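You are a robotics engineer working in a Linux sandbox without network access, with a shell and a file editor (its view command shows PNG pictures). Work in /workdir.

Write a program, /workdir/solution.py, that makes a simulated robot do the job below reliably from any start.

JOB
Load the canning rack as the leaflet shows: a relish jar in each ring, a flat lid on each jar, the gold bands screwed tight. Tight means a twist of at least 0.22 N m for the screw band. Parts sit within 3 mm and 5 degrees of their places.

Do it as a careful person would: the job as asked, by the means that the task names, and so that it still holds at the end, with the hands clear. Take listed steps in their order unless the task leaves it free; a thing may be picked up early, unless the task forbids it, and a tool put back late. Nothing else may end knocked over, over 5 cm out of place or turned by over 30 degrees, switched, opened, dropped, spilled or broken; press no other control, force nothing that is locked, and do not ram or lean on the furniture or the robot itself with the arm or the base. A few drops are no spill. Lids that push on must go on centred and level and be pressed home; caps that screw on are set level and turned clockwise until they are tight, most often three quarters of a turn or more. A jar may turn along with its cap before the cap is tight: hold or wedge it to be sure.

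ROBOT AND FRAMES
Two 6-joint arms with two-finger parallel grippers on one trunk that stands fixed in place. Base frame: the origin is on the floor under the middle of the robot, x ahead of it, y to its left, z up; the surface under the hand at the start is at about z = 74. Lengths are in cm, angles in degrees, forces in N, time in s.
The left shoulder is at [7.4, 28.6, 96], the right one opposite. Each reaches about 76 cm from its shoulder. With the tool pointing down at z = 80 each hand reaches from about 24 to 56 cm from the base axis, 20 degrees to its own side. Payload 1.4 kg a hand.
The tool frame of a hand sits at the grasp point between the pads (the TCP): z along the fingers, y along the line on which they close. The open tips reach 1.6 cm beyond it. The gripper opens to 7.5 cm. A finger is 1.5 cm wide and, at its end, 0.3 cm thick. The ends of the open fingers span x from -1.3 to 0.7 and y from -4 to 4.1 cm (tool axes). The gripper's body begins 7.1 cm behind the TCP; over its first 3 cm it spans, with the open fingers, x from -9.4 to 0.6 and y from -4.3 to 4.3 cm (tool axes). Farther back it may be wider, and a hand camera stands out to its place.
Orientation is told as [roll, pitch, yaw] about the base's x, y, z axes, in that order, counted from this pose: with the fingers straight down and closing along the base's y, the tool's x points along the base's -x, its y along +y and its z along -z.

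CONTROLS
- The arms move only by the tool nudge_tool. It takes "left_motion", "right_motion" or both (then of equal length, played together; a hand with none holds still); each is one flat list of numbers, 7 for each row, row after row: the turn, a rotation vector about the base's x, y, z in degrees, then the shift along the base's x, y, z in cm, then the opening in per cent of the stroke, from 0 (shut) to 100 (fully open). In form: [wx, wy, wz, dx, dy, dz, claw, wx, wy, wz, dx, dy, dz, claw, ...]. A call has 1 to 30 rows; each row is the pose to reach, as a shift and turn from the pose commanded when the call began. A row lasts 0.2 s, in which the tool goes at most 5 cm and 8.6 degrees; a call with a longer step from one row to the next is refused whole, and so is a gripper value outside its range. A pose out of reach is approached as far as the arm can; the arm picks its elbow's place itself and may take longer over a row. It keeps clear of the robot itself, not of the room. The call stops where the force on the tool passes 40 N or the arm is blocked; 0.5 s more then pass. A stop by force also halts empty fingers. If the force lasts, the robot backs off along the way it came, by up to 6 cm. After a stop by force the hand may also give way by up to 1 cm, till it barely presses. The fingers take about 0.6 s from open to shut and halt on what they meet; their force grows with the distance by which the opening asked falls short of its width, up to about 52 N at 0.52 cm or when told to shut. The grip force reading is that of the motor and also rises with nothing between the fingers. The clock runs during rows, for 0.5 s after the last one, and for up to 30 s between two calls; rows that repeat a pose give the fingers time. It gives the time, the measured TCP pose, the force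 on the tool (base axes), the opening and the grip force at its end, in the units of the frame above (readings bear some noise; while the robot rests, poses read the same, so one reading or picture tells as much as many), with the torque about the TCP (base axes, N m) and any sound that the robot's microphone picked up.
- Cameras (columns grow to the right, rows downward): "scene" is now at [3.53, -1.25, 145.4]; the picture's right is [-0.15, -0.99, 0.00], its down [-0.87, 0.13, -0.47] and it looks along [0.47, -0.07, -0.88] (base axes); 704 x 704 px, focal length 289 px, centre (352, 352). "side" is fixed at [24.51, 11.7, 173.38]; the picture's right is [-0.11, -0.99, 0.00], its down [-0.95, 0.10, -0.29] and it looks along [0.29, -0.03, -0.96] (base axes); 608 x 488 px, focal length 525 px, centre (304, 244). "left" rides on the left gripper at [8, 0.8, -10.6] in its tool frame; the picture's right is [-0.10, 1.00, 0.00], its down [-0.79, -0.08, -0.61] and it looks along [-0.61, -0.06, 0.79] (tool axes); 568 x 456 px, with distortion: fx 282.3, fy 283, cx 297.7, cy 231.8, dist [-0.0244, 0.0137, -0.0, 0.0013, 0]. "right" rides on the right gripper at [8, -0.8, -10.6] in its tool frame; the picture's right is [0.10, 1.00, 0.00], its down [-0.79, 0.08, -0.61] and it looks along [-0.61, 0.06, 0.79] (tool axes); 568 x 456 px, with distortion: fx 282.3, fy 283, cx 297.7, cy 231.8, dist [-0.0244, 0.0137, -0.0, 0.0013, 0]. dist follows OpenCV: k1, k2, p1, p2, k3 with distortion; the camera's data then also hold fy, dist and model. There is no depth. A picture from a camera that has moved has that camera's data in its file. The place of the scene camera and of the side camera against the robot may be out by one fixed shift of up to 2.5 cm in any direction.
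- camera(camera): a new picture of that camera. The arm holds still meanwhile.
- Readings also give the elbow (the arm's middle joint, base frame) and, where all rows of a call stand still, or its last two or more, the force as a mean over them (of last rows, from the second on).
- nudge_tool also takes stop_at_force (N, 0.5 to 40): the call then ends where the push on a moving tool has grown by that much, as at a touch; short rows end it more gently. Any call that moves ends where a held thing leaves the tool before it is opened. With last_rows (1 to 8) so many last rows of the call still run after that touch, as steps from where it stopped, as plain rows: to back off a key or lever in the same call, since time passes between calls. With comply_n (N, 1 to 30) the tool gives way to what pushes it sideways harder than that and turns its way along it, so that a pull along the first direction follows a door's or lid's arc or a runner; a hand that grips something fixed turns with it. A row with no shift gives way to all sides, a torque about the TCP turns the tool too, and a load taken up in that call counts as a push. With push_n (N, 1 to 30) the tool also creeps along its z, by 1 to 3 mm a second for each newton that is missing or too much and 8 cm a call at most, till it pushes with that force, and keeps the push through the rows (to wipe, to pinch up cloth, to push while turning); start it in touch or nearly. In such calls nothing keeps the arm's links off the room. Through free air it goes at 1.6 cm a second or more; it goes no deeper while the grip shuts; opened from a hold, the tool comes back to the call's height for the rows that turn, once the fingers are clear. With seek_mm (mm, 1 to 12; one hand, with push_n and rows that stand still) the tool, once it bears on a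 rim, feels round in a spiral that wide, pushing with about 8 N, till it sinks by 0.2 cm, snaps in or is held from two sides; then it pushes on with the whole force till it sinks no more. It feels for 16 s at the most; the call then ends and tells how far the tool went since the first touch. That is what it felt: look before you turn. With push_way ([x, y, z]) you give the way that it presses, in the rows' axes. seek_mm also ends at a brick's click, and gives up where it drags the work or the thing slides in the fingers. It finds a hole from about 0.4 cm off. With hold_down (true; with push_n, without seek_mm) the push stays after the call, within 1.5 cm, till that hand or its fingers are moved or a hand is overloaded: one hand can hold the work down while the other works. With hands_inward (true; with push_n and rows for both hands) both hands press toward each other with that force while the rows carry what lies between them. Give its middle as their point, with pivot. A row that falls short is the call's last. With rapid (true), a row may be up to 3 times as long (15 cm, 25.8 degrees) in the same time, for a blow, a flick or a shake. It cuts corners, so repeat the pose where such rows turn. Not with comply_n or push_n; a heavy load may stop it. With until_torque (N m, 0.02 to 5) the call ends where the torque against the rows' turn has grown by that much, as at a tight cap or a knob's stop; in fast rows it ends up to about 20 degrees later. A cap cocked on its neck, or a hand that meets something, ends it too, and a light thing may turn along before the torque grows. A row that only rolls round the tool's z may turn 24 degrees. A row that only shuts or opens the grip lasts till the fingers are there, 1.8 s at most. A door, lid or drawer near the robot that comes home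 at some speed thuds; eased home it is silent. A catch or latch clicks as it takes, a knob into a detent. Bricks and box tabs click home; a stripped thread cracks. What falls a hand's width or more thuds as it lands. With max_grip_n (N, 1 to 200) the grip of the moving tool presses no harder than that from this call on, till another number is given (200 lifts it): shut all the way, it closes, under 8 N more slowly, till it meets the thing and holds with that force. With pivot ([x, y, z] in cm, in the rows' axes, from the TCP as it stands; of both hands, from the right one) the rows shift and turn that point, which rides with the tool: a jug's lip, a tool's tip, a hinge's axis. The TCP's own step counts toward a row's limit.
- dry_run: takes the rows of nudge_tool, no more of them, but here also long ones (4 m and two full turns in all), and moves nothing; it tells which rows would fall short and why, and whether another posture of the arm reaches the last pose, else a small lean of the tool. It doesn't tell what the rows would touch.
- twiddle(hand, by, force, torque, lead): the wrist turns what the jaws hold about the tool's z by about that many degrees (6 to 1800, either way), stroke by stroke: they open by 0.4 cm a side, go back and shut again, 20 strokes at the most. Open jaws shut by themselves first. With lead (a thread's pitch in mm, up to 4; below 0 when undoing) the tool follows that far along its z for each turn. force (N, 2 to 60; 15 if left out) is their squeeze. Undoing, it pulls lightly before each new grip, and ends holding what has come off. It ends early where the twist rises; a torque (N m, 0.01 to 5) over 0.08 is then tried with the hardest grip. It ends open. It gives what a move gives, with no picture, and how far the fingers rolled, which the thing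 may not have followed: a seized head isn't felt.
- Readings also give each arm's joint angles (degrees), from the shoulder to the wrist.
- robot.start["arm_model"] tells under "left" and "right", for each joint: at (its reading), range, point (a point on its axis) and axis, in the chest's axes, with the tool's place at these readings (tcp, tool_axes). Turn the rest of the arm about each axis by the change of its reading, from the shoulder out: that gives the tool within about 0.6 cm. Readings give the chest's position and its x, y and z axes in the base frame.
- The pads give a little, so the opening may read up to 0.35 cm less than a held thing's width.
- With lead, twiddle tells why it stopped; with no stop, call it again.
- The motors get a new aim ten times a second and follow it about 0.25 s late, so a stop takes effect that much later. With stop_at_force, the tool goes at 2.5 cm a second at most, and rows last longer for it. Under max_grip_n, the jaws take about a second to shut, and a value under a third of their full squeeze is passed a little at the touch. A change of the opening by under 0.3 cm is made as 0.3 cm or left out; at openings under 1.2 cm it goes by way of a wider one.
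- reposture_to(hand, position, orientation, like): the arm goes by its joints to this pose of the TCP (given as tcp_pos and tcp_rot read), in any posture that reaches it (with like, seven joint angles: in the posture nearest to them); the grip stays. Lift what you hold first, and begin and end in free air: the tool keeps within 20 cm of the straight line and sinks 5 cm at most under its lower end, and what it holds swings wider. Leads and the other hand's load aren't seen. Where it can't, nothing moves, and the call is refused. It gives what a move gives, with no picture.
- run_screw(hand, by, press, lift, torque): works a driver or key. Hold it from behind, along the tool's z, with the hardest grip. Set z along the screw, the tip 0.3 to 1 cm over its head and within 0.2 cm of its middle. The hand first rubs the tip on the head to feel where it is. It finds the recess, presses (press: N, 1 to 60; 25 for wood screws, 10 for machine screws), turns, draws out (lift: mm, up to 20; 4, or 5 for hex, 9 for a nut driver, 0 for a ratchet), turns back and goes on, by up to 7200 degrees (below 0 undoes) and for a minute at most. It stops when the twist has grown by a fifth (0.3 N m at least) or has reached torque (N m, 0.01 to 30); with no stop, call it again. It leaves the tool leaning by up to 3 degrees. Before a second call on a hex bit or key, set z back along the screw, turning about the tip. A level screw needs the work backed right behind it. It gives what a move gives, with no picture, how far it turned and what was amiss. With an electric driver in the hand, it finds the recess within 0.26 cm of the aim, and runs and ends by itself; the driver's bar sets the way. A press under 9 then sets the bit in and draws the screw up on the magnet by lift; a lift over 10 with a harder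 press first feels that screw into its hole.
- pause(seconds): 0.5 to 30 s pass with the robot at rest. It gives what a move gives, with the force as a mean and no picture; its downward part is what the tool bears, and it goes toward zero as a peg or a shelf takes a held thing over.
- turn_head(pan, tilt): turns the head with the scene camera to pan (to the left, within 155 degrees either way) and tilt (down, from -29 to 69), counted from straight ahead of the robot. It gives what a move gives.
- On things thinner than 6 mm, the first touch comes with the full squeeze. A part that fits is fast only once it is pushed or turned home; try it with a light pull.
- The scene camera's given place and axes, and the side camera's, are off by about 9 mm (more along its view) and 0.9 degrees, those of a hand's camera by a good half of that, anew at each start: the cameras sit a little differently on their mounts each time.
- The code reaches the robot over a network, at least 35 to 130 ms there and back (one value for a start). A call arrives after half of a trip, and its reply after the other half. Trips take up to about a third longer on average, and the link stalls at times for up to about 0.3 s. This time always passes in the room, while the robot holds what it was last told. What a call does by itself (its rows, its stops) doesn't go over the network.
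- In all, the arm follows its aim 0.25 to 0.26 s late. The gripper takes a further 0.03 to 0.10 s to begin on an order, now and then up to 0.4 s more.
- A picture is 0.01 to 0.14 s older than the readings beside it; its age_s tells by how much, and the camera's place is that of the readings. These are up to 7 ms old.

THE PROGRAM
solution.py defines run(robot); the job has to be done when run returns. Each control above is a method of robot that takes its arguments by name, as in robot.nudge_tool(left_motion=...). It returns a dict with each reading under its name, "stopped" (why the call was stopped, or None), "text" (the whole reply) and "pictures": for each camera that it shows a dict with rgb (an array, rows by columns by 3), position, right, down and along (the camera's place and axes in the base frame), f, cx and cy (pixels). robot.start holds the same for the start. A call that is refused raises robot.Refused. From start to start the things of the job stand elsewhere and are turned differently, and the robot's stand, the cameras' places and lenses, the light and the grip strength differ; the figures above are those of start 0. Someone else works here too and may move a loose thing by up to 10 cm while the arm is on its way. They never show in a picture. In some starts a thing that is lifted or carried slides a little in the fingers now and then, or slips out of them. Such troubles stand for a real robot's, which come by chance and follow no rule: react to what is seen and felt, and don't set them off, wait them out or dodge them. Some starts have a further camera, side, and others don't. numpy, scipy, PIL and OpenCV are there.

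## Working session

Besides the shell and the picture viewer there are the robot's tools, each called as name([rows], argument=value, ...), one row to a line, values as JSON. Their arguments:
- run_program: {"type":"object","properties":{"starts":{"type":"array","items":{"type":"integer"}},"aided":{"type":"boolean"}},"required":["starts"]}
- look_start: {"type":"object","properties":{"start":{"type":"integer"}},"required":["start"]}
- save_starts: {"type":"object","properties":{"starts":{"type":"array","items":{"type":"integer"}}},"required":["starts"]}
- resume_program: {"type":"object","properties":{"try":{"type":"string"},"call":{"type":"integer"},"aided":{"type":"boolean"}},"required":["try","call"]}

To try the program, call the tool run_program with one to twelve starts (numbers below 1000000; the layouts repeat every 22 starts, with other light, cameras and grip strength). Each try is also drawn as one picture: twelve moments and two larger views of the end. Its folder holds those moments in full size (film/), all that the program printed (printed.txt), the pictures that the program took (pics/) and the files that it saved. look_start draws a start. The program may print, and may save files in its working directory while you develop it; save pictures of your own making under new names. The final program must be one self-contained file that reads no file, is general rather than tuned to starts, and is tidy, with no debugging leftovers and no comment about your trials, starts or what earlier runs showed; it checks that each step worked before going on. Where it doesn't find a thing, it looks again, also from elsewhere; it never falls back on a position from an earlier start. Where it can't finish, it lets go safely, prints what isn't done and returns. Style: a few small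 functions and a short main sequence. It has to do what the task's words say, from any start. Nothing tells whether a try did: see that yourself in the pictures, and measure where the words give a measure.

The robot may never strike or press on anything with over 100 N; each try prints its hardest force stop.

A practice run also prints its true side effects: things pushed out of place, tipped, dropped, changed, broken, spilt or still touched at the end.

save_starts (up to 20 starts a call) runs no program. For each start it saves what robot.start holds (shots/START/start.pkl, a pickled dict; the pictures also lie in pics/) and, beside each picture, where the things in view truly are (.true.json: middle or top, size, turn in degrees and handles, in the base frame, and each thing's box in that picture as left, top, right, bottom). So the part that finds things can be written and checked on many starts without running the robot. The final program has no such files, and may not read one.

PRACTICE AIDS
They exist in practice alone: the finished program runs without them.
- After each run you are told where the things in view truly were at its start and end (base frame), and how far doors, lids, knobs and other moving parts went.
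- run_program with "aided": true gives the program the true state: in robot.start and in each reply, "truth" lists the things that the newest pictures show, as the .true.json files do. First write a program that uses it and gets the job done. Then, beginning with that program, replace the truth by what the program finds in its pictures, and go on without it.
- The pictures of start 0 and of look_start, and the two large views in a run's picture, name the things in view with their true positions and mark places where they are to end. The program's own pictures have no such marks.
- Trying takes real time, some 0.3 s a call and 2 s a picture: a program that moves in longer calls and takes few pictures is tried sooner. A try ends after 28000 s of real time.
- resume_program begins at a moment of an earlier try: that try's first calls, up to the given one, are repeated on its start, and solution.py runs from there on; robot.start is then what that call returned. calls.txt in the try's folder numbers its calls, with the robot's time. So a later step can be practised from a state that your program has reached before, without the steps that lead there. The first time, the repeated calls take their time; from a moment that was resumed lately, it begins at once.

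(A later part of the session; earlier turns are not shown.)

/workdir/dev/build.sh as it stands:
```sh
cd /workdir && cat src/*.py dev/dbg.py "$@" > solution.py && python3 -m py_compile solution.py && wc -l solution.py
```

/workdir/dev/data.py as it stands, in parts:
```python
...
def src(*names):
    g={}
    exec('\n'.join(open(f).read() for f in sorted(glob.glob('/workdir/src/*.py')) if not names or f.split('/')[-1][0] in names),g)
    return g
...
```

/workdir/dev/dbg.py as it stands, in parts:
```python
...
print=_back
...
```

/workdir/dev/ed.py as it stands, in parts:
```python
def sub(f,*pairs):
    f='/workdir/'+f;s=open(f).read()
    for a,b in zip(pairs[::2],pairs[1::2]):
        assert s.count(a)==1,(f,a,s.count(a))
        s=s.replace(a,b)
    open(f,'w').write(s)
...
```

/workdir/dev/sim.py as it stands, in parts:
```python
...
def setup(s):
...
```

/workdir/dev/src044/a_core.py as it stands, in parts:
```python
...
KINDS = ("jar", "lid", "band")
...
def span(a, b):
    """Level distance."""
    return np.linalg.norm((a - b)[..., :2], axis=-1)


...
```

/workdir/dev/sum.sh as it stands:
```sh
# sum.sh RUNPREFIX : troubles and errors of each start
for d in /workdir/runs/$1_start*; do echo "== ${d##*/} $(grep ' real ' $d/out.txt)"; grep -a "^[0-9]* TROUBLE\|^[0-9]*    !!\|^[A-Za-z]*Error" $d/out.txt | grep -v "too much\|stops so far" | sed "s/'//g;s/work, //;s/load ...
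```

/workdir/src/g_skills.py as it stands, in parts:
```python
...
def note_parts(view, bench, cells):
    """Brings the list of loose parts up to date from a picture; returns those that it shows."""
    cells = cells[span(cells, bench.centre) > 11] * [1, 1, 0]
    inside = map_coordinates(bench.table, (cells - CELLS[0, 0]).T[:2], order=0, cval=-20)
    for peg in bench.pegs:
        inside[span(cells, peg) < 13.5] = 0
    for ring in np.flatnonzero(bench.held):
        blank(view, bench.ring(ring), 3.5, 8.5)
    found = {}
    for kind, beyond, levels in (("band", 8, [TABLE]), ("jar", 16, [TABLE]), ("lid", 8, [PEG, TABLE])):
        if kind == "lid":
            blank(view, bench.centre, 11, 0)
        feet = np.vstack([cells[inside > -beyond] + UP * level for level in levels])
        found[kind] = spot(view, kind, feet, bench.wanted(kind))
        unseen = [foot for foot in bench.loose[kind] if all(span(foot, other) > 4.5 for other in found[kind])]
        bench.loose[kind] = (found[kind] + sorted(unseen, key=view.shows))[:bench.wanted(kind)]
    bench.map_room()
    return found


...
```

View /workdir/view/a.png

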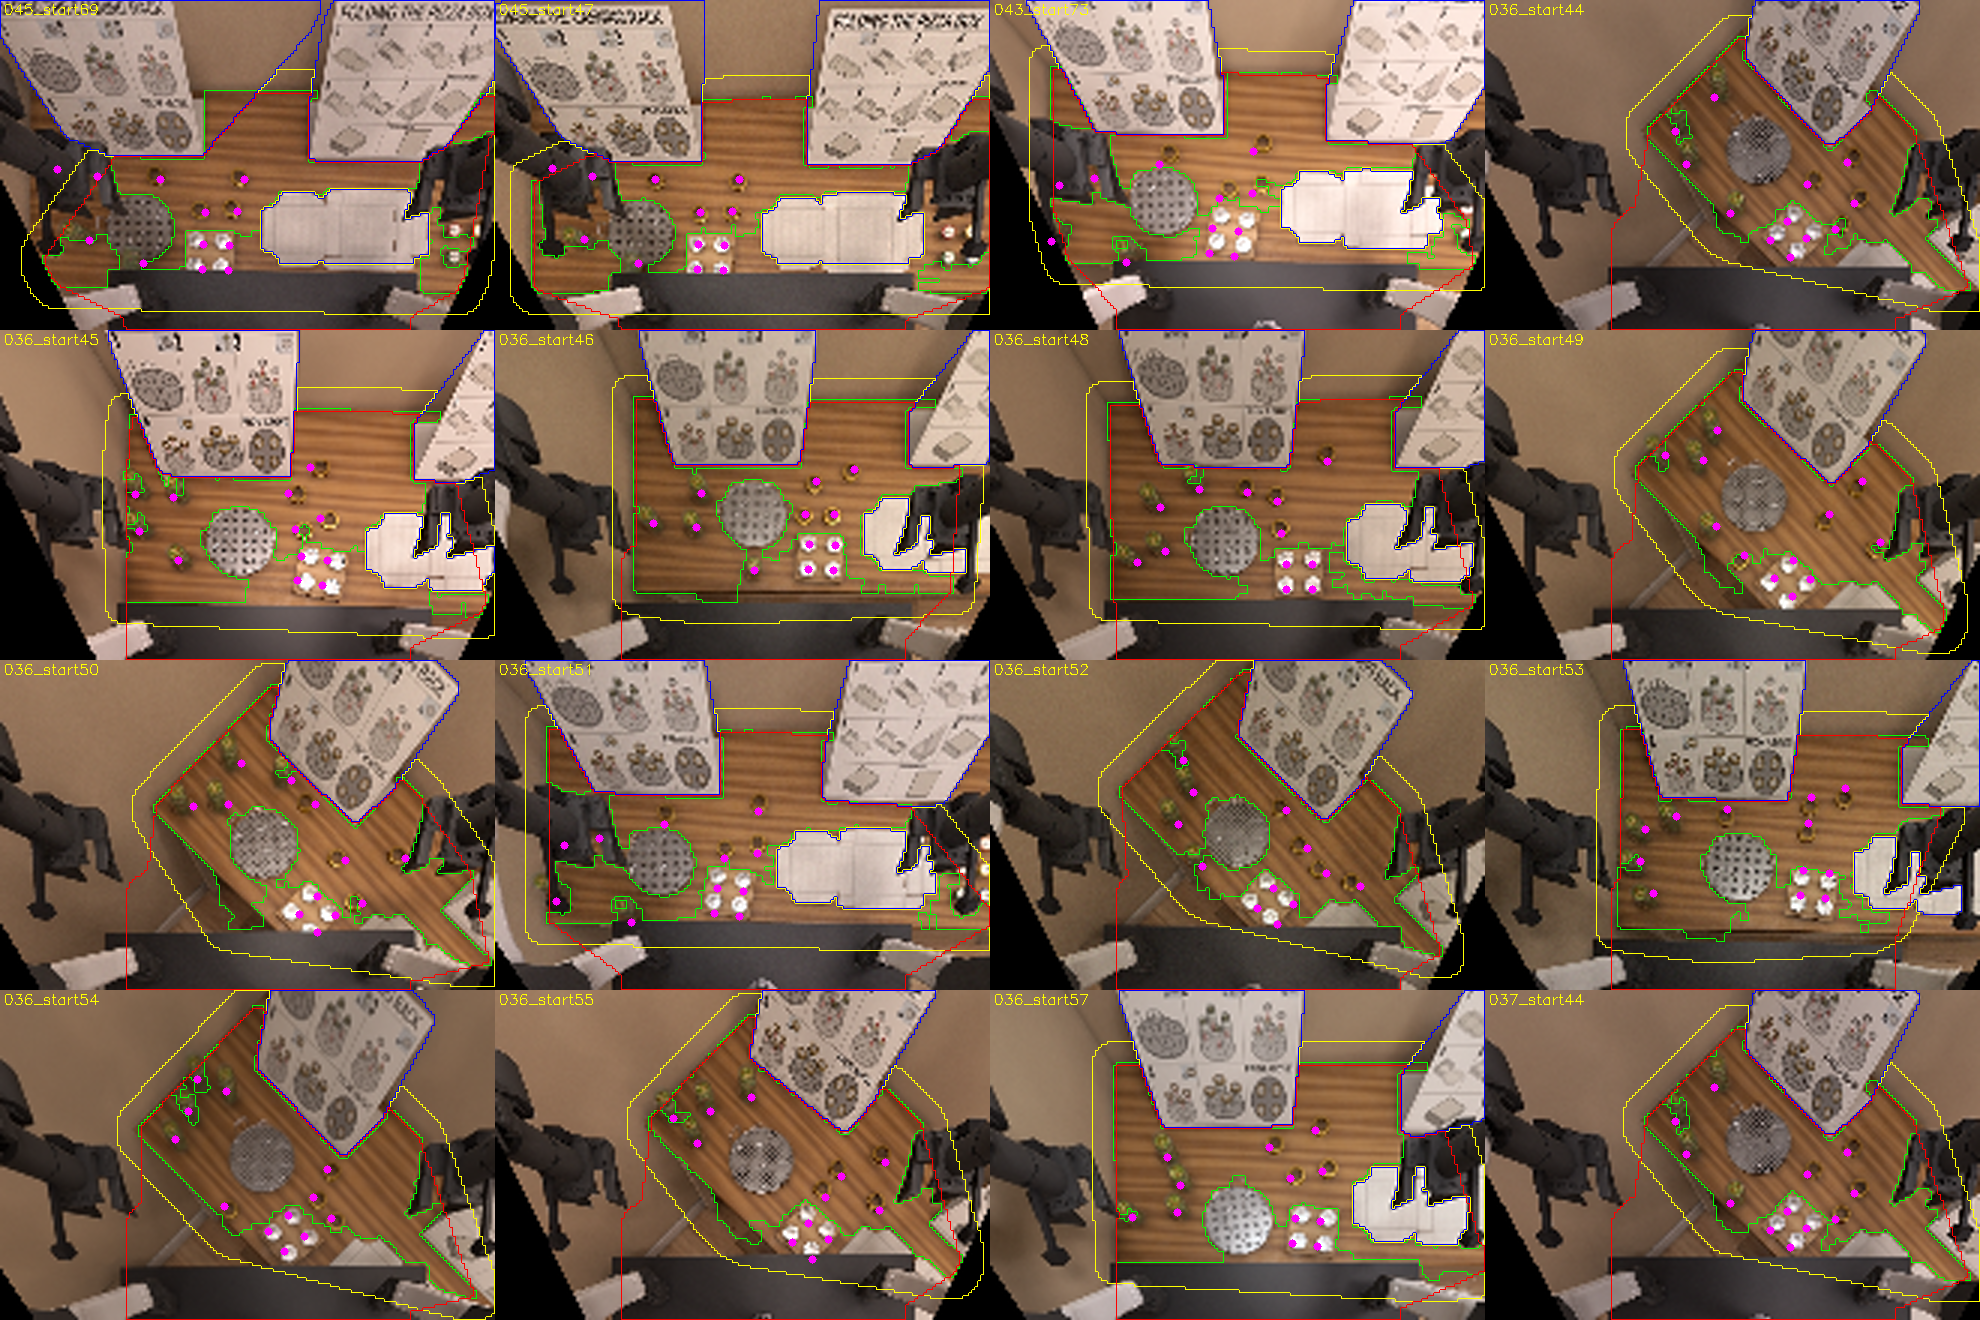

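```bash
cd /workdir/dev; python3 - <<'E'
from data import *
import sim
globals().update(src())
sim.Bench=Bench;sim.View=View;sim.Arm=Arm
for s in range(22):
    arms,b=sim.setup(s);print(s,{k:round(max(span(f,b.centre) for f in b.loose[k])) for k in KINDS},end='; ')
from ed import *
sub('src/g_skills.py','''    cells = cells[span(cells, bench.centre) > 11] * [1, 1, 0]
''','''    cells = cells[(span(cells, bench.centre) > 11) & (span(cells, bench.home[0]) < 65)] * [1, 1, 0]
''')
E
(HANG=550 timeout 570 python3 mock.py 0 3 7 12 > m1.txt 2>&1 &  HANG=550 timeout 570 python3 mock.py -f 6 10 29 > m2.txt 2>&1; wait); echo; cut -c1-400 m1.txt m2.txt
```

```text
0 {'jar': 27, 'lid': 36, 'band': 37}; 1 {'jar': 36, 'lid': 33, 'band': 36}; 2 {'jar': 34, 'lid': 33, 'band': 36}; 3 {'jar': 36, 'lid': 31, 'band': 37}; 4 {'jar': 31, 'lid': 32, 'band': 44}; 5 {'jar': 34, 'lid': 36, 'band': 44}; 6 {'jar': 30, 'lid': 33, 'band': 44}; 7 {'jar': 35, 'lid': 31, 'band': 39}; 8 {'jar': 33, 'lid': 31, 'band': 42}; 9 {'jar': 34, 'lid': 31, 'band': 42}; 10 {'jar': 32, 'lid': 33, 'band': 32}; 11 {'jar': 34, 'lid': 35, 'band': 41}; 12 {'jar': 37, 'lid': 28, 'band': 39}; 13 {'jar': 35, 'lid': 30, 'band': 37}; 14 {'jar': 33, 'lid': 39, 'band': 36}; 15 {'jar': 36, 'lid': 28, 'band': 33}; 16 {'jar': 31, 'lid': 33, 'band': 41}; 17 {'jar': 29, 'lid': 32, 'band': 37}; 18 {'jar': 23, 'lid': 48, 'band': 41}; 19 {'jar': 31, 'lid': 30, 'band': 38}; 20 {'jar': 23, 'lid': 32, 'band': 43}; 21 {'jar': 39, 'lid': 29, 'band': 41}; 
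0 OK [4, 4, 4, 4] [3, 3, 3, 3] 999s 425 calls cpu 49 home 1 relay | slider20(11,15) | slidel20(2,15) | slider20(10,-30) {}
3 OK [4, 4, 4, 4] [3, 3, 3, 3] 1150s 455 calls cpu 66 home 1 relay | slidel0(11,-111) | slidel20(3,-103) | slidel10(0,-68) | slidel20(6,-90) | slidel10(2,-90) | slidel20(1,-90) | slidel0(10,-84) | slidel10(10,-84) {}
7 OK [4, 4, 4, 4] [3, 3, 3, 3] 1070s 424 calls cpu 67 home 1 slidel0(3,-118) | slidel20(1,-120) | slidel20(1,165) | slidel20(0,-75) | slidel0(0,94) | slidel20(0,75) | slidel20(3,-21) {}
12 OK [4, 4, 4, 4] [3, 3, 3, 3] 938s 397 calls cpu 45 home 1 relay | slidel20(1,15) {}
6 FAIL [3, 3, 3, 2] [3, 3, 3, 2] 871s 358 calls cpu 56 home 0 relay | slip lid | the right arm stopped: slipped @load_next/seat_lid/bring_over/travel/follow/send | relay | slip band | the right arm stopped: slipped @load_next/seat_band/swing/follow/send | no hand can get at a band @load_next/next_move x18 | not done in ring 1: tightening, last check | not done in ring 2: tightening, last check | n
10 FAIL [3, 3, 3, 2] [3, 3, 3, 2] 881s 361 calls cpu 60 home 6 relay x2 | slip jar | the left arm stopped: slipped @load_next/set_down/rise/move/follow/send | slidel20(6,-30) | moved band | slip band | the right arm stopped: slipped @load_next/seat_band/swing/follow/send | no hand can get at a band @load_next/next_move | the left hand cannot get at the band @load_next/plan_for | no hand can get at
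29 OK [4, 4, 4, 4] [3, 3, 3, 3] 1140s 456 calls cpu 74 home 1 slip jar | the left arm stopped: slipped @load_next/seat_jar/bring_over/travel/follow/send | moved jar | the jar is not where it was @load_next/find_again | moved band | the band is not where it was @load_next/find_again | slidel0(3,-118) | slidel20(1,-120) | slidel20(1,165) | slidel20(0,-75) | slidel0(0,94) | slidel20(0,75) | slidel20(
```

```bash
cd /workdir; sh dev/build.sh; python3 dev/lint.py
```

```text
1727 solution.py
unused ['run']
Arm unused []
Bench unused []
View unused []
Head unused []
long []
```

run_program(starts=[91,94,98,100,102,107,95,106], aided=true)

```text
start 91: the program ran to its end; ended at 77 s after 80 calls; force stops 0; side effects: none; picture: runs/046_start91/film.png
truly, at the start (base frame, cm): canning rack middle [32.4, 41.0, 76.6], turned -90.0 degrees; relish jar middle [29.4, 59.5, 77.9], turned 49.0 degrees; flat lid middle [19.7, 22.0, 76.4], turned -92.0 degrees; relish jar middle [50.5, 56.9, 77.9], turned 121.0 degrees; flat lid middle [19.4, 13.4, 76.4], turned -92.0 degrees; relish jar middle [21.5, 41.7, 77.8], turned -102.0 degrees; flat lid middle [28.1, 21.7, 76.4], turned -92.0 degrees; relish jar middle [53.1, 70.2, 77.9], turned -21.0 degrees; flat lid middle [27.8, 13.1, 76.4], turned -92.0 degrees; screw band middle [38.6, 21.1, 74.7], turned 173.0 degrees; screw band middle [39.1, 10.4, 74.7], turned 54.0 degrees; screw band middle [49.8, 36.0, 74.7], turned -140.0 degrees; screw band middle [49.5, 8.1, 74.7], turned -143.0 degrees; white pizza box lid flap middle [32.5, -1.9, 74.1], turned to 0.0 degrees (shut 90.0, open 0.0); white pizza box left lid wing middle [22.4, -12.2, 74.1], turned to 0.0 degrees (shut 90.0, open 0.0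); peg board middle [23.7, 17.5, 75.1], turned -92.0 degrees
truly, at the end (base frame, cm): canning rack middle [32.4, 41.0, 76.6], turned -90.0 degrees; relish jar middle [29.4, 59.5, 77.9], turned 49.0 degrees; flat lid middle [19.7, 22.0, 76.4], turned -92.0 degrees; relish jar middle [50.5, 56.9, 77.9], turned 121.0 degrees; flat lid middle [19.4, 13.4, 76.4], turned -92.0 degrees; relish jar middle [21.5, 41.7, 77.8], turned -102.0 degrees; flat lid middle [28.1, 21.7, 76.4], turned -92.0 degrees; relish jar middle [53.1, 70.2, 77.9], turned -21.0 degrees; flat lid middle [27.8, 13.1, 76.4], turned -92.0 degrees; screw band middle [38.6, 21.1, 74.7], turned 173.0 degrees; screw band middle [39.1, 10.4, 74.7], turned 54.0 degrees; screw band middle [49.8, 36.0, 74.7], turned -140.0 degrees; screw band middle [49.5, 8.1, 74.7], turned -143.0 degrees; white pizza box left side middle [21.4, -35.2, 74.1], turned to 0.0 degrees (shut 90.0, open 0.0); white pizza box middle [32.5, -35.2, 74.1], turned 0.0 degrees; white pizza box left back ear middle [21.5, -23.6, 74.1], turned to 0.0 degrees (shut 90.0, open 0.0)
truly, parts that move: white pizza box lid flap turns from 90 (shut) to 0 (open) degrees: 0 at the start, 0 to 0 on the way, 0 at the end; white pizza box left lid wing turns from 90 (shut) to 0 (open) degrees: 0 at the start, 0 to 0 on the way, 0 at the end; white pizza box left side turns from 90 (shut) to 0 (open) degrees: 0 at the start, 0 to 0 on the way, 0 at the end; white pizza box left back ear turns from 90 (shut) to 0 (open) degrees: 0 at the start, 0 to 0 on the way, 0 at the end

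start 94: the program ran to its end; ended at 1487 s after 768 calls; force stops 0; side effects: none; picture: runs/046_start94/film.png
truly, at the start (base frame, cm): canning rack middle [47.6, -1.7, 76.6], turned -121.0 degrees; relish jar middle [60.5, 25.1, 77.9], turned -138.0 degrees; flat lid middle [24.7, -10.3, 76.4], turned -137.0 degrees; relish jar middle [69.2, -7.7, 77.9], turned 34.0 degrees; flat lid middle [18.5, -16.2, 76.4], turned -137.0 degrees; relish jar middle [61.2, 13.2, 77.9], turned -50.0 degrees; flat lid middle [30.5, -16.4, 76.4], turned -137.0 degrees; relish jar middle [75.1, 9.0, 77.9], turned 69.0 degrees; flat lid middle [24.2, -22.3, 76.4], turned -137.0 degrees; screw band middle [42.7, -25.7, 74.7], turned -125.0 degrees; screw band middle [28.2, -31.2, 74.7], turned -142.0 degrees; screw band middle [61.3, -15.7, 74.7], turned -48.0 degrees; screw band middle [43.4, -45.6, 74.7], turned -112.0 degrees; peg board middle [24.5, -16.3, 75.1], turned -137.0 degrees; white pizza box lid flap middle [18.1, -35.0, 74.1], turned to 0.0 degrees (shut 90.0, open 0.0); white pizza box lid middle [10.6, -42.5, 74.1], turned to 0.0 degrees (shut 90.0, open 0.0)
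truly, at the end (base frame, cm): canning rack middle [47.6, -1.7, 76.6], turned -121.0 degrees; relish jar middle [49.4, -8.3, 78.7], turned 4.0 degrees; flat lid middle [46.0, 4.8, 82.6], turned 129.0 degrees; relish jar middle [45.9, 4.8, 78.7], turned -123.0 degrees; flat lid middle [41.2, -3.3, 82.6], turned 175.0 degrees; relish jar middle [54.1, 0.1, 78.7], turned 119.0 degrees; flat lid middle [54.1, 0.1, 82.6], turned 125.0 degrees; relish jar middle [41.2, -3.3, 78.7], turned -143.0 degrees; flat lid middle [49.3, -8.3, 82.6], turned 44.0 degrees; screw band middle [49.4, -8.3, 82.2], turned 49.0 degrees; screw band middle [41.2, -3.3, 82.2], turned 118.0 degrees; screw band middle [45.9, 4.8, 82.2], turned 61.0 degrees; screw band middle [54.1, 0.1, 82.2], turned 74.0 degrees; white pizza box lid flap middle [18.1, -35.0, 74.1], turned to 0.0 degrees (shut 90.0, open 0.0); white pizza box lid middle [10.6, -42.5, 74.1], turned to 0.0 degrees (shut 90.0, open 0.0); white pizza box right lid wing middle [17.9, -49.4, 74.1], turned to 0.0 degrees (shut 90.0, open 0.0)
truly, parts that move: white pizza box lid flap turns from 90 (shut) to 0 (open) degrees: 0 at the start, 0 to 0 on the way, 0 at the end; white pizza box lid turns from 90 (shut) to 0 (open) degrees: 0 at the start, 0 to 0 on the way, 0 at the end; white pizza box right lid wing turns from 90 (shut) to 0 (open) degrees: 0 at the start, 0 to 0 on the way, 0 at the end; white pizza box left lid wing turns from 90 (shut) to 0 (open) degrees: 0 at the start, 0 to 0 on the way, 0 at the end

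start 98: the program ran to its end; ended at 1502 s after 772 calls; force stops 0; side effects: none; picture: runs/046_start98/film.png
truly, at the start (base frame, cm): canning rack middle [54.2, 3.5, 76.6], turned -144.0 degrees; relish jar middle [59.6, 31.1, 77.9], turned 160.0 degrees; flat lid middle [29.1, 0.0, 76.4], turned -143.0 degrees; relish jar middle [69.1, 26.8, 77.9], turned 153.0 degrees; flat lid middle [22.3, -5.2, 76.4], turned -143.0 degrees; relish jar middle [75.6, 14.1, 77.9], turned -43.0 degrees; flat lid middle [34.2, -6.7, 76.4], turned -143.0 degrees; relish jar middle [79.6, 23.7, 77.9], turned 77.0 degrees; flat lid middle [27.4, -11.9, 76.4], turned -143.0 degrees; screw band middle [37.3, 14.6, 74.7], turned -32.0 degrees; screw band middle [40.4, -15.0, 74.7], turned 121.0 degrees; screw band middle [49.8, -19.6, 74.7], turned -132.0 degrees; screw band middle [33.2, -20.9, 74.7], turned 59.0 degrees; peg board middle [28.3, -5.9, 75.1], turned -143.0 degrees; white pizza box lid flap middle [21.6, -24.4, 74.1], turned to 0.0 degrees (shut 90.0, open 0.0); white pizza box lid middle [14.1, -31.8, 74.1], turned to 0.0 degrees (shut 90.0, open 0.0)
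truly, at the end (base frame, cm): canning rack middle [54.4, 3.8, 76.6], turned -144.0 degrees; relish jar middle [61.1, 2.6, 78.7], turned -28.0 degrees; flat lid middle [61.1, 2.6, 82.6], turned 85.0 degrees; relish jar middle [53.3, -3.0, 78.7], turned -32.0 degrees; flat lid middle [47.8, 4.6, 82.6], turned -56.0 degrees; relish jar middle [55.6, 10.5, 78.7], turned 114.0 degrees; flat lid middle [53.3, -2.9, 82.6], turned 43.0 degrees; relish jar middle [47.8, 4.6, 78.7], turned -168.0 degrees; flat lid middle [55.5, 10.5, 82.6], turned 60.0 degrees; screw band middle [47.8, 4.6, 82.2], turned -5.0 degrees; screw band middle [61.1, 2.6, 82.2], turned -121.0 degrees; screw band middle [53.3, -3.0, 82.2], turned -9.0 degrees; screw band middle [55.6, 10.5, 82.2], turned -162.0 degrees; white pizza box right lid wing middle [21.5, -38.7, 74.1], turned to 0.0 degrees (shut 90.0, open 0.0); white pizza box lid flap middle [21.6, -24.4, 74.1], turned to 0.0 degrees (shut 90.0, open 0.0); white pizza box lid middle [14.1, -31.8, 74.1], turned to 0.0 degrees (shut 90.0, open 0.0)
truly, parts that move: white pizza box lid flap turns from 90 (shut) to 0 (open) degrees: 0 at the start, 0 to 0 on the way, 0 at the end; white pizza box lid turns from 90 (shut) to 0 (open) degrees: 0 at the start, 0 to 0 on the way, 0 at the end; white pizza box right lid wing turns from 90 (shut) to 0 (open) degrees: 0 at the start, 0 to 0 on the way, 0 at the end; white pizza box left lid wing turns from 90 (shut) to 0 (open) degrees: 0 at the start, 0 to 0 on the way, 0 at the end

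start 100: the program ran to its end; ended at 395 s after 175 calls; force stops 0; side effects: none; picture: runs/046_start100/film.png
truly, at the start (base frame, cm): canning rack middle [44.3, 4.9, 76.6], turned 58.0 degrees; relish jar middle [61.5, 34.8, 77.9], turned 116.0 degrees; flat lid middle [25.9, -3.5, 76.4], turned -135.0 degrees; relish jar middle [53.8, 30.8, 77.9], turned -46.0 degrees; flat lid middle [19.8, -9.6, 76.4], turned -135.0 degrees; relish jar middle [58.9, 21.1, 77.9], turned -83.0 degrees; flat lid middle [31.8, -9.5, 76.4], turned -135.0 degrees; relish jar middle [80.3, 13.3, 77.9], turned -71.0 degrees; flat lid middle [25.7, -15.6, 76.4], turned -135.0 degrees; screw band middle [39.4, -16.6, 74.7], turned -137.0 degrees; screw band middle [30.6, -27.5, 74.7], turned -80.0 degrees; screw band middle [52.2, -21.6, 74.7], turned -44.0 degrees; screw band middle [56.3, -32.7, 74.7], turned -115.0 degrees; peg board middle [25.8, -9.6, 75.1], turned -135.0 degrees; white pizza box lid flap middle [18.1, -27.9, 74.1], turned to 0.0 degrees (shut 90.0, open 0.0); white pizza box right lid wing middle [17.9, -42.3, 74.1], turned to 0.0 degrees (shut 90.0, open 0.0)
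truly, at the end (base frame, cm): canning rack middle [44.3, 4.9, 76.6], turned 58.0 degrees; relish jar middle [42.9, 11.3, 78.7], turned 33.0 degrees; flat lid middle [25.9, -3.5, 76.4], turned -135.0 degrees; relish jar middle [50.9, 6.2, 78.7], turned -75.0 degrees; flat lid middle [19.8, -9.6, 76.4], turned -135.0 degrees; relish jar middle [45.8, -1.9, 78.7], turned -113.0 degrees; flat lid middle [31.8, -9.5, 76.4], turned -135.0 degrees; relish jar middle [82.3, 16.6, 77.9], turned 128.0 degrees; flat lid middle [25.7, -15.6, 76.4], turned -135.0 degrees; screw band middle [39.4, -16.6, 74.7], turned -137.0 degrees; screw band middle [30.6, -27.5, 74.7], turned -80.0 degrees; screw band middle [52.2, -21.6, 74.7], turned -44.0 degrees; screw band middle [56.3, -32.7, 74.7], turned -115.0 degrees; white pizza box lid flap middle [18.1, -27.9, 74.1], turned to 0.0 degrees (shut 90.0, open 0.0); white pizza box right lid wing middle [17.9, -42.3, 74.1], turned to 0.0 degrees (shut 90.0, open 0.0); white pizza box lid middle [10.6, -35.4, 74.1], turned to 0.0 degrees (shut 90.0, open 0.0)
truly, parts that move: white pizza box lid flap turns from 90 (shut) to 0 (open) degrees: 0 at the start, 0 to 0 on the way, 0 at the end; white pizza box right lid wing turns from 90 (shut) to 0 (open) degrees: 0 at the start, 0 to 0 on the way, 0 at the end; white pizza box lid turns from 90 (shut) to 0 (open) degrees: 0 at the start, 0 to 0 on the way, 0 at the end

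start 102: the program ran to its end; ended at 1656 s after 808 calls; force stops 0; side effects: none; picture: runs/046_start102/film.png
truly, at the start (base frame, cm): canning rack middle [53.3, 5.5, 76.6], turned -90.0 degrees; relish jar middle [32.0, 10.2, 77.9], turned 21.0 degrees; flat lid middle [28.7, -17.4, 76.4], turned -80.0 degrees; relish jar middle [36.6, 34.3, 77.9], turned 100.0 degrees; flat lid middle [30.2, -25.8, 76.4], turned -80.0 degrees; relish jar middle [50.9, 35.7, 77.9], turned -11.0 degrees; flat lid middle [37.0, -15.9, 76.4], turned -80.0 degrees; relish jar middle [54.3, 23.6, 77.9], turned 87.0 degrees; flat lid middle [38.5, -24.4, 76.4], turned -80.0 degrees; screw band middle [47.8, -11.3, 74.7], turned -97.0 degrees; screw band middle [34.9, -4.5, 74.7], turned 26.0 degrees; screw band middle [59.4, -30.3, 74.7], turned -46.0 degrees; screw band middle [49.3, -23.3, 74.7], turned -12.0 degrees; peg board middle [33.6, -20.9, 75.1], turned -80.0 degrees; white pizza box lid flap middle [42.5, -36.9, 74.1], turned to 0.0 degrees (shut 90.0, open 0.0); white pizza box left lid wing middle [32.4, -47.2, 74.1], turned to 0.0 degrees (shut 90.0, open 0.0)
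truly, at the end (base frame, cm): canning rack middle [53.4, 5.1, 76.6], turned -92.0 degrees; relish jar middle [48.9, 10.2, 78.7], turned -104.0 degrees; flat lid middle [58.5, 9.8, 82.6], turned 115.0 degrees; relish jar middle [58.5, 9.8, 78.7], turned 180.0 degrees; flat lid middle [48.9, 10.2, 82.6], turned -85.0 degrees; relish jar middle [48.4, 0.4, 78.7], turned 131.0 degrees; flat lid middle [58.1, 0.3, 82.6], turned 147.0 degrees; relish jar middle [58.1, 0.2, 78.7], turned -149.0 degrees; flat lid middle [48.4, 0.4, 82.6], turned -176.0 degrees; screw band middle [58.5, 9.8, 82.2], turned -32.0 degrees; screw band middle [58.1, 0.2, 82.2], turned 137.0 degrees; screw band middle [48.9, 10.2, 82.2], turned 150.0 degrees; screw band middle [48.4, 0.4, 82.2], turned 154.0 degrees; peg board middle [33.6, -20.9, 75.1], turned -80.0 degrees; white pizza box left lid wing middle [32.4, -47.2, 74.1], turned to 0.0 degrees (shut 90.0, open 0.0); white pizza box lid flap middle [42.5, -36.9, 74.1], turned to 0.0 degrees (shut 90.0, open 0.0)
truly, parts that move: white pizza box lid flap turns from 90 (shut) to 0 (open) degrees: 0 at the start, 0 to 0 on the way, 0 at the end; white pizza box left lid wing turns from 90 (shut) to 0 (open) degrees: 0 at the start, 0 to 0 on the way, 0 at the end; white pizza box lid turns from 90 (shut) to 0 (open) degrees: 0 at the start, 0 to 0 on the way, 0 at the end; white pizza box right lid wing turns from 90 (shut) to 0 (open) degrees: 0 at the start, 0 to 0 on the way, 0 at the end

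start 107: the program ran to its end; ended at 1580 s after 768 calls; force stops 0; side effects: none; picture: runs/046_start107/film.png
truly, at the start (base frame, cm): canning rack middle [48.1, -5.4, 76.6], turned -136.0 degrees; relish jar middle [71.5, 14.8, 77.9], turned -1.0 degrees; flat lid middle [27.8, -12.1, 76.4], turned -148.0 degrees; relish jar middle [61.5, 22.4, 77.9], turned 25.0 degrees; flat lid middle [20.4, -16.6, 76.4], turned -148.0 degrees; relish jar middle [63.5, 3.8, 77.9], turned -120.0 degrees; flat lid middle [32.2, -19.2, 76.4], turned -148.0 degrees; relish jar middle [50.1, 15.9, 77.9], turned 136.0 degrees; flat lid middle [24.9, -23.8, 76.4], turned -148.0 degrees; screw band middle [40.1, 9.8, 74.7], turned 65.0 degrees; screw band middle [48.2, -43.7, 74.7], turned -30.0 degrees; screw band middle [40.8, -25.8, 74.7], turned 1.0 degrees; screw band middle [38.8, -39.2, 74.7], turned 26.0 degrees; peg board middle [26.3, -17.9, 75.1], turned -148.0 degrees; white pizza box lid flap middle [18.1, -35.0, 74.1], turned to 0.0 degrees (shut 90.0, open 0.0); white pizza box lid middle [10.6, -42.5, 74.1], turned to 0.0 degrees (shut 90.0, open 0.0)
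truly, at the end (base frame, cm): canning rack middle [48.7, -5.5, 76.6], turned -136.0 degrees; relish jar middle [41.8, -5.2, 78.7], turned 159.0 degrees; flat lid middle [48.9, 1.2, 82.6], turned 42.0 degrees; relish jar middle [48.9, 1.3, 78.7], turned 131.0 degrees; flat lid middle [41.8, -5.2, 82.6], turned 120.0 degrees; relish jar middle [48.7, -12.3, 78.7], turned -1.0 degrees; flat lid middle [55.5, -5.6, 82.6], turned 36.0 degrees; relish jar middle [55.5, -5.6, 78.7], turned -56.0 degrees; flat lid middle [48.7, -12.3, 82.6], turned -42.0 degrees; screw band middle [55.5, -5.6, 82.2], turned 176.0 degrees; screw band middle [41.8, -5.2, 82.2], turned -153.0 degrees; screw band middle [48.9, 1.3, 82.2], turned 104.0 degrees; screw band middle [48.7, -12.3, 82.2], turned 159.0 degrees; white pizza box lid flap middle [18.1, -35.0, 74.1], turned to 0.0 degrees (shut 90.0, open 0.0); white pizza box lid middle [10.6, -42.5, 74.1], turned to 0.0 degrees (shut 90.0, open 0.0); peg board middle [26.3, -17.9, 75.1], turned -148.0 degrees
truly, parts that move: white pizza box lid flap turns from 90 (shut) to 0 (open) degrees: 0 at the start, 0 to 0 on the way, 0 at the end; white pizza box lid turns from 90 (shut) to 0 (open) degrees: 0 at the start, 0 to 0 on the way, 0 at the end; white pizza box right lid wing turns from 90 (shut) to 0 (open) degrees: 0 at the start, 0 to 0 on the way, 0 at the end

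start 95: the program ran to its end; ended at 2994 s after 1441 calls; force stops 0; side effects: none; picture: runs/046_start95/film.png
truly, at the start (base frame, cm): canning rack middle [38.5, 35.0, 76.6], turned -90.0 degrees; relish jar middle [29.0, 68.9, 77.9], turned 149.0 degrees; flat lid middle [25.0, 16.4, 76.4], turned -98.0 degrees; relish jar middle [50.0, 54.5, 77.9], turned 26.0 degrees; flat lid middle [23.9, 7.9, 76.4], turned -98.0 degrees; relish jar middle [47.7, 66.3, 77.9], turned -29.0 degrees; flat lid middle [33.4, 15.3, 76.4], turned -98.0 degrees; relish jar middle [22.0, 44.0, 77.9], turned 96.0 degrees; flat lid middle [32.2, 6.7, 76.4], turned -98.0 degrees; screw band middle [54.7, 32.9, 74.7], turned 20.0 degrees; screw band middle [45.1, 2.1, 74.7], turned -110.0 degrees; screw band middle [58.9, 1.8, 74.7], turned -75.0 degrees; screw band middle [43.2, 12.9, 74.7], turned 70.0 degrees; peg board middle [28.6, 11.6, 75.1], turned -98.0 degrees; white pizza box lid flap middle [37.5, -6.9, 74.1], turned to 0.0 degrees (shut 90.0, open 0.0); white pizza box left lid wing middle [27.4, -17.2, 74.1], turned to 0.0 degrees (shut 90.0, open 0.0)
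truly, at the end (base frame, cm): canning rack middle [38.6, 35.1, 76.6], turned -93.0 degrees; relish jar middle [43.2, 30.1, 78.7], turned -131.0 degrees; flat lid middle [33.6, 30.5, 82.6], turned -97.0 degrees; relish jar middle [34.1, 40.2, 78.7], turned 95.0 degrees; flat lid middle [34.1, 40.2, 82.6], turned 168.0 degrees; relish jar middle [33.6, 30.5, 78.7], turned 104.0 degrees; flat lid middle [43.1, 30.1, 82.6], turned 156.0 degrees; relish jar middle [43.6, 39.6, 78.7], turned -121.0 degrees; flat lid middle [43.6, 39.5, 82.6], turned -176.0 degrees; screw band middle [34.1, 40.2, 82.2], turned 31.0 degrees; screw band middle [43.2, 30.1, 82.2], turned 52.0 degrees; screw band middle [33.6, 30.5, 82.2], turned 21.0 degrees; screw band middle [43.6, 39.6, 82.2], turned -121.0 degrees; white pizza box left back ear middle [26.5, -28.6, 74.1], turned to 0.0 degrees (shut 90.0, open 0.0); white pizza box left side middle [26.4, -40.2, 74.1], turned to 0.0 degrees (shut 90.0, open 0.0); white pizza box back wall middle [37.5, -28.6, 74.1], turned to -0.0 degrees (shut 90.0, open 0.0)
truly, parts that move: white pizza box lid flap turns from 90 (shut) to 0 (open) degrees: 0 at the start, 0 to 0 on the way, 0 at the end; white pizza box left lid wing turns from 90 (shut) to 0 (open) degrees: 0 at the start, 0 to 0 on the way, 0 at the end; white pizza box left back ear turns from 90 (shut) to 0 (open) degrees: 0 at the start, 0 to 0 on the way, 0 at the end; white pizza box left side turns from 90 (shut) to 0 (open) degrees: 0 at the start, 0 to 0 on the way, 0 at the end; white pizza box back wall turns from 90 (shut) to 0 (open) degrees: -0 at the start, -0 to -0 on the way, -0 at the end; white pizza box lid turns from 90 (shut) to 0 (open) degrees: 0 at the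 start, 0 to 0 on the way, 0 at the end; white pizza box right lid wing turns from 90 (shut) to 0 (open) degrees: 0 at the start, 0 to 0 on the way, 0 at the end

start 106: the program ran to its end; ended at 707 s after 321 calls; force stops 0; side effects: none; picture: runs/046_start106/film.png
truly, at the start (base frame, cm): canning rack middle [49.6, 16.7, 76.6], turned -87.0 degrees; relish jar middle [31.0, 26.5, 77.9], turned -123.0 degrees; flat lid middle [32.7, -19.9, 76.4], turned -79.0 degrees; relish jar middle [39.4, 36.8, 77.9], turned -6.0 degrees; flat lid middle [34.3, -28.3, 76.4], turned -79.0 degrees; relish jar middle [28.2, 13.7, 77.9], turned 64.0 degrees; flat lid middle [41.0, -18.3, 76.4], turned -79.0 degrees; relish jar middle [62.2, 36.1, 77.9], turned -139.0 degrees; flat lid middle [42.6, -26.7, 76.4], turned -79.0 degrees; screw band middle [59.1, -3.6, 74.7], turned -56.0 degrees; screw band middle [29.5, 1.9, 74.7], turned 51.0 degrees; screw band middle [63.3, -22.0, 74.7], turned -151.0 degrees; screw band middle [54.5, -23.8, 74.7], turned -3.0 degrees; peg board middle [37.7, -23.3, 75.1], turned -79.0 degrees; white pizza box lid flap middle [42.5, -36.9, 74.1], turned to 0.0 degrees (shut 90.0, open 0.0); white pizza box left lid wing middle [32.4, -47.2, 74.1], turned to 0.0 degrees (shut 90.0, open 0.0)
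truly, at the end (base frame, cm): canning rack middle [49.6, 16.7, 76.6], turned -87.0 degrees; relish jar middle [44.6, 21.2, 78.7], turned -108.0 degrees; flat lid middle [54.2, 21.9, 82.6], turned 73.0 degrees; relish jar middle [54.7, 12.1, 78.7], turned -29.0 degrees; flat lid middle [55.7, -16.1, 74.2], turned -66.0 degrees; relish jar middle [54.2, 21.9, 78.7], turned 111.0 degrees; flat lid middle [54.6, 12.2, 82.6], turned 15.0 degrees; relish jar middle [45.0, 11.5, 78.7], turned -161.0 degrees; flat lid middle [45.0, 11.4, 82.6], turned 24.0 degrees; screw band middle [59.1, -3.6, 74.7], turned -56.0 degrees; screw band middle [29.5, 1.9, 74.7], turned 51.0 degrees; screw band middle [63.3, -22.0, 74.7], turned -151.0 degrees; screw band middle [54.5, -23.8, 74.7], turned -3.0 degrees; peg board middle [37.7, -23.3, 75.1], turned -79.0 degrees; white pizza box lid flap middle [42.5, -36.9, 74.1], turned to 0.0 degrees (shut 90.0, open 0.0); canning leaflet middle [76.4, 7.8, 87.3], turned -85.0 degrees
truly, parts that move: white pizza box lid flap turns from 90 (shut) to 0 (open) degrees: 0 at the start, 0 to 0 on the way, 0 at the end; white pizza box left lid wing turns from 90 (shut) to 0 (open) degrees: 0 at the start, 0 to 0 on the way, 0 at the end; white pizza box lid turns from 90 (shut) to 0 (open) degrees: 0 at the start, 0 to 0 on the way, 0 at the end; white pizza box right lid wing turns from 90 (shut) to 0 (open) degrees: 0 at the start, 0 to 0 on the way, 0 at the end
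```

```bash
cd /workdir; sh dev/sum.sh 046 200; grep -a " END\|GAVEUP\|SAID" runs/046*/out.txt | cut -c10-190
```

```text
== 046_start100 175 real 576
90 TROUBLE the left hand has no proper hold (width 0.0 cm) @ [pick_up, grasp, shut]
102 TROUBLE the left hand cannot get at the jar @ [plan_for]
114 TROUBLE the left hand cannot get at the jar @ [plan_for]
126 TROUBLE the left hand cannot get at the jar @ [plan_for]
138 TROUBLE the left hand cannot get at the jar @ [plan_for]
150 TROUBLE the left hand cannot get at the jar @ [plan_for]
162 TROUBLE the left hand cannot get at the jar @ [plan_for]
174 TROUBLE the left hand cannot get at the jar @ [plan_for]
== 046_start102 808 real 3226
34 TROUBLE the jar is not where it was @ [find_again]
267 TROUBLE the band does not go over the neck of its jar @ [seat_band, start_band]
== 046_start106 321 real 1001
195 TROUBLE the left hand has no proper hold (width 0.04 cm) @ [pick_up, grasp, shut]
214 TROUBLE the left hand has no proper hold (width 0.0 cm) @ [pick_up, grasp, shut]
230 TROUBLE the left hand has no proper hold (width 0.0 cm) @ [pick_up, grasp, shut]
246 TROUBLE the left hand has no proper hold (width 0.0 cm) @ [pick_up, grasp, shut]
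265 TROUBLE the left hand has no proper hold (width 0.0 cm) @ [pick_up, grasp, shut]
282 TROUBLE the left hand has no proper hold (width 0.0 cm) @ [pick_up, grasp, shut]
301 TROUBLE the left hand has no proper hold (width 0.0 cm) @ [pick_up, grasp, shut]
320 TROUBLE the left hand has no proper hold (width 0.0 cm) @ [pick_up, grasp, shut]
== 046_start107 768 real 3301
426 TROUBLE the band does not go over the neck of its jar @ [seat_band, start_band]
== 046_start91 80 real 122
10 TROUBLE the rack is not to be seen @ [prepare, find_rack]
20 TROUBLE the rack is not to be seen @ [prepare, find_rack]
30 TROUBLE the rack is not to be seen @ [prepare, find_rack]
40 TROUBLE the rack is not to be seen @ [prepare, find_rack]
50 TROUBLE the rack is not to be seen @ [prepare, find_rack]
60 TROUBLE the rack is not to be seen @ [prepare, find_rack]
70 TROUBLE the rack is not to be seen @ [prepare, find_rack]
80 TROUBLE the rack is not to be seen @ [prepare, find_rack]
== 046_start94 768 real 3013
== 046_start95 1441 real 6035
150 TROUBLE the lid is not where it was @ [find_again]
281 TROUBLE the band does not go over the neck of its jar @ [seat_band, start_band]
367 TROUBLE the band does not go over the neck of its jar @ [seat_band, start_band]
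454 TROUBLE the band does not go over the neck of its jar @ [seat_band, start_band]
539 TROUBLE the band does not go over the neck of its jar @ [seat_band, start_band]
631 TROUBLE the band does not go over the neck of its jar @ [seat_band, start_band]
708 TROUBLE the band does not go over the neck of its jar @ [seat_band, start_band]
== 046_start98 772 real 3105
start100/out.txt:174 GAVEUP too much trouble
start100/out.txt:175 END 0 1  jar [ 0.12 -0.19  0.  ] y33 t0 rack [44.3  4.9] 58
start100/out.txt:175 END 1 0  rack [44.3  4.9] 58
start100/out.txt:175 END 2 1  jar [-0.02 -0.21  0.  ] y-113 t0 rack [44.3  4.9] 58
start100/out.txt:175 END 3 1  jar [ 0.01 -0.22  0.  ] y-75 t0 rack [44.3  4.9] 58
start102/out.txt:808 END 0 4  jar [0.11 0.16 0.  ] y-104 t0 lid [ 0.  0. -0.] y-85 t0 band [0. 0. 0.] y150 t0 rack [53.4  5.1] -92
start102/out.txt:808 END 1 4  jar [-0.06 -0.09  0.  ] y131 t0 lid [ 0.  0. -0.] y-176 t0 band [0. 0. 0.] y154 t0 rack [53.4  5.1] -92
start102/out.txt:808 END 2 4  jar [0.09 0.04 0.  ] y-149 t0 lid [ 0.   0.1 -0. ] y147 t0 band [0. 0. 0.] y137 t0 rack [53.4  5.1] -92
start102/out.txt:808 END 3 4  jar [0.16 0.09 0.  ] y180 t0 lid [ 0.  0. -0.] y115 t0 band [0. 0. 0.] y-32 t0 rack [53.4  5.1] -92
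start106/out.txt:320 GAVEUP too much trouble
start106/out.txt:321 END 0 1  jar [ 0.02 -0.02  0.  ] y-108 t0 rack [49.6 16.7] -87
start106/out.txt:321 END 1 2  jar [-0.08 -0.18  0.  ] y-161 t0 lid [ 0.  -0.1 -0. ] y24 t0 rack [49.6 16.7] -87
start106/out.txt:321 END 2 2  jar [ 0.08 -0.08  0.  ] y-29 t0 lid [-0.1  0.1 -0. ] y15 t0 rack [49.6 16.7] -87
start106/out.txt:321 END 3 2  jar [0.08 0.18 0.  ] y111 t0 lid [ 0.  0. -0.] y73 t0 rack [49.6 16.7] -87
start107/out.txt:768 END 0 4  jar [0.08 0.04 0.  ] y131 t0 lid [ 0.  -0.1 -0. ] y42 t0 band [0. 0. 0.] y104 t0 rack [48.7 -5.5] -136
start107/out.txt:768 END 1 4  jar [-0.14  0.18  0.  ] y159 t0 lid [ 0.  0. -0.] y120 t0 band [0. 0. 0.] y-153 t0 rack [48.7 -5.5] -136
start107/out.txt:768 END 2 4  jar [ 0.12 -0.04  0.  ] y-1 t0 lid [ 0.  0. -0.] y-42 t0 band [0. 0. 0.] y159 t0 rack [48.7 -5.5] -136
start107/out.txt:768 END 3 4  jar [0.04 0.02 0.  ] y-56 t0 lid [ 0.  0. -0.] y36 t0 band [0. 0. 0.] y176 t0 rack [48.7 -5.5] -136
start91/out.txt:80 GAVEUP too much trouble
start94/out.txt:768 END 0 4  jar [-0.06 -0.06  0.  ] y-123 t0 lid [ 0.1  0.  -0. ] y129 t0 band [0. 0. 0.] y61 t0 rack [47.6 -1.7] -121
start94/out.txt:768 END 1 4  jar [0.16 0.04 0.  ] y-143 t0 lid [ 0.  0. -0.] y175 t0 band [0. 0. 0.] y118 t0 rack [47.6 -1.7] -121
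start94/out.txt:768 END 2 4  jar [ 0.16 -0.04  0.  ] y4 t0 lid [-0.1  0.  -0. ] y44 t0 band [0. 0. 0.] y49 t0 rack [47.6 -1.7] -121
start94/out.txt:768 END 3 4  jar [-0.06  0.16  0.  ] y119 t0 lid [ 0.  0. -0.] y125 t0 band [0. 0. 0.] y74 t0 rack [47.6 -1.7] -121
start95/out.txt:1441 END 0 4  jar [0.02 0.08 0.  ] y95 t0 lid [ 0.  0. -0.] y168 t0 band [0. 0. 0.] y31 t0 rack [38.6 35.1] -93
start95/out.txt:1441 END 1 4  jar [ 0.02 -0.08  0.  ] y104 t0 lid [ 0.  0. -0.] y-97 t0 band [0. 0. 0.] y21 t0 rack [38.6 35.1] -93
start95/out.txt:1441 END 2 4  jar [0.08 0.02 0.  ] y-131 t0 lid [-0.1  0.  -0. ] y156 t0 band [0. 0. 0.] y52 t0 rack [38.6 35.1] -93
start95/out.txt:1441 END 3 4  jar [-0.02 -0.02  0.  ] y-121 t0 lid [ 0.  -0.1 -0. ] y-176 t0 band [0. 0. 0.] y-121 t0 rack [38.6 35.1] -93
start98/out.txt:772 END 0 4  jar [0.14 0.02 0.  ] y114 t0 lid [-0.1  0.  -0. ] y60 t0 band [0. 0. 0.] y-162 t0 rack [54.4  3.8] -144
start98/out.txt:772 END 1 4  jar [ 0.08 -0.26  0.  ] y-168 t0 lid [ 0.  0. -0.] y-56 t0 band [0. 0. 0.] y-5 t0 rack [54.4  3.8] -144
start98/out.txt:772 END 2 4  jar [-0.04 -0.12  0.  ] y-32 t0 lid [ 0.   0.1 -0. ] y43 t0 band [0. 0. 0.] y-9 t0 rack [54.4  3.8] -144
start98/out.txt:772 END 3 4  jar [ 0.02 -0.14  0.  ] y-28 t0 lid [ 0.  0. -0.] y85 t0 band [0. 0. 0.] y-121 t0 rack [54.4  3.8] -144
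```

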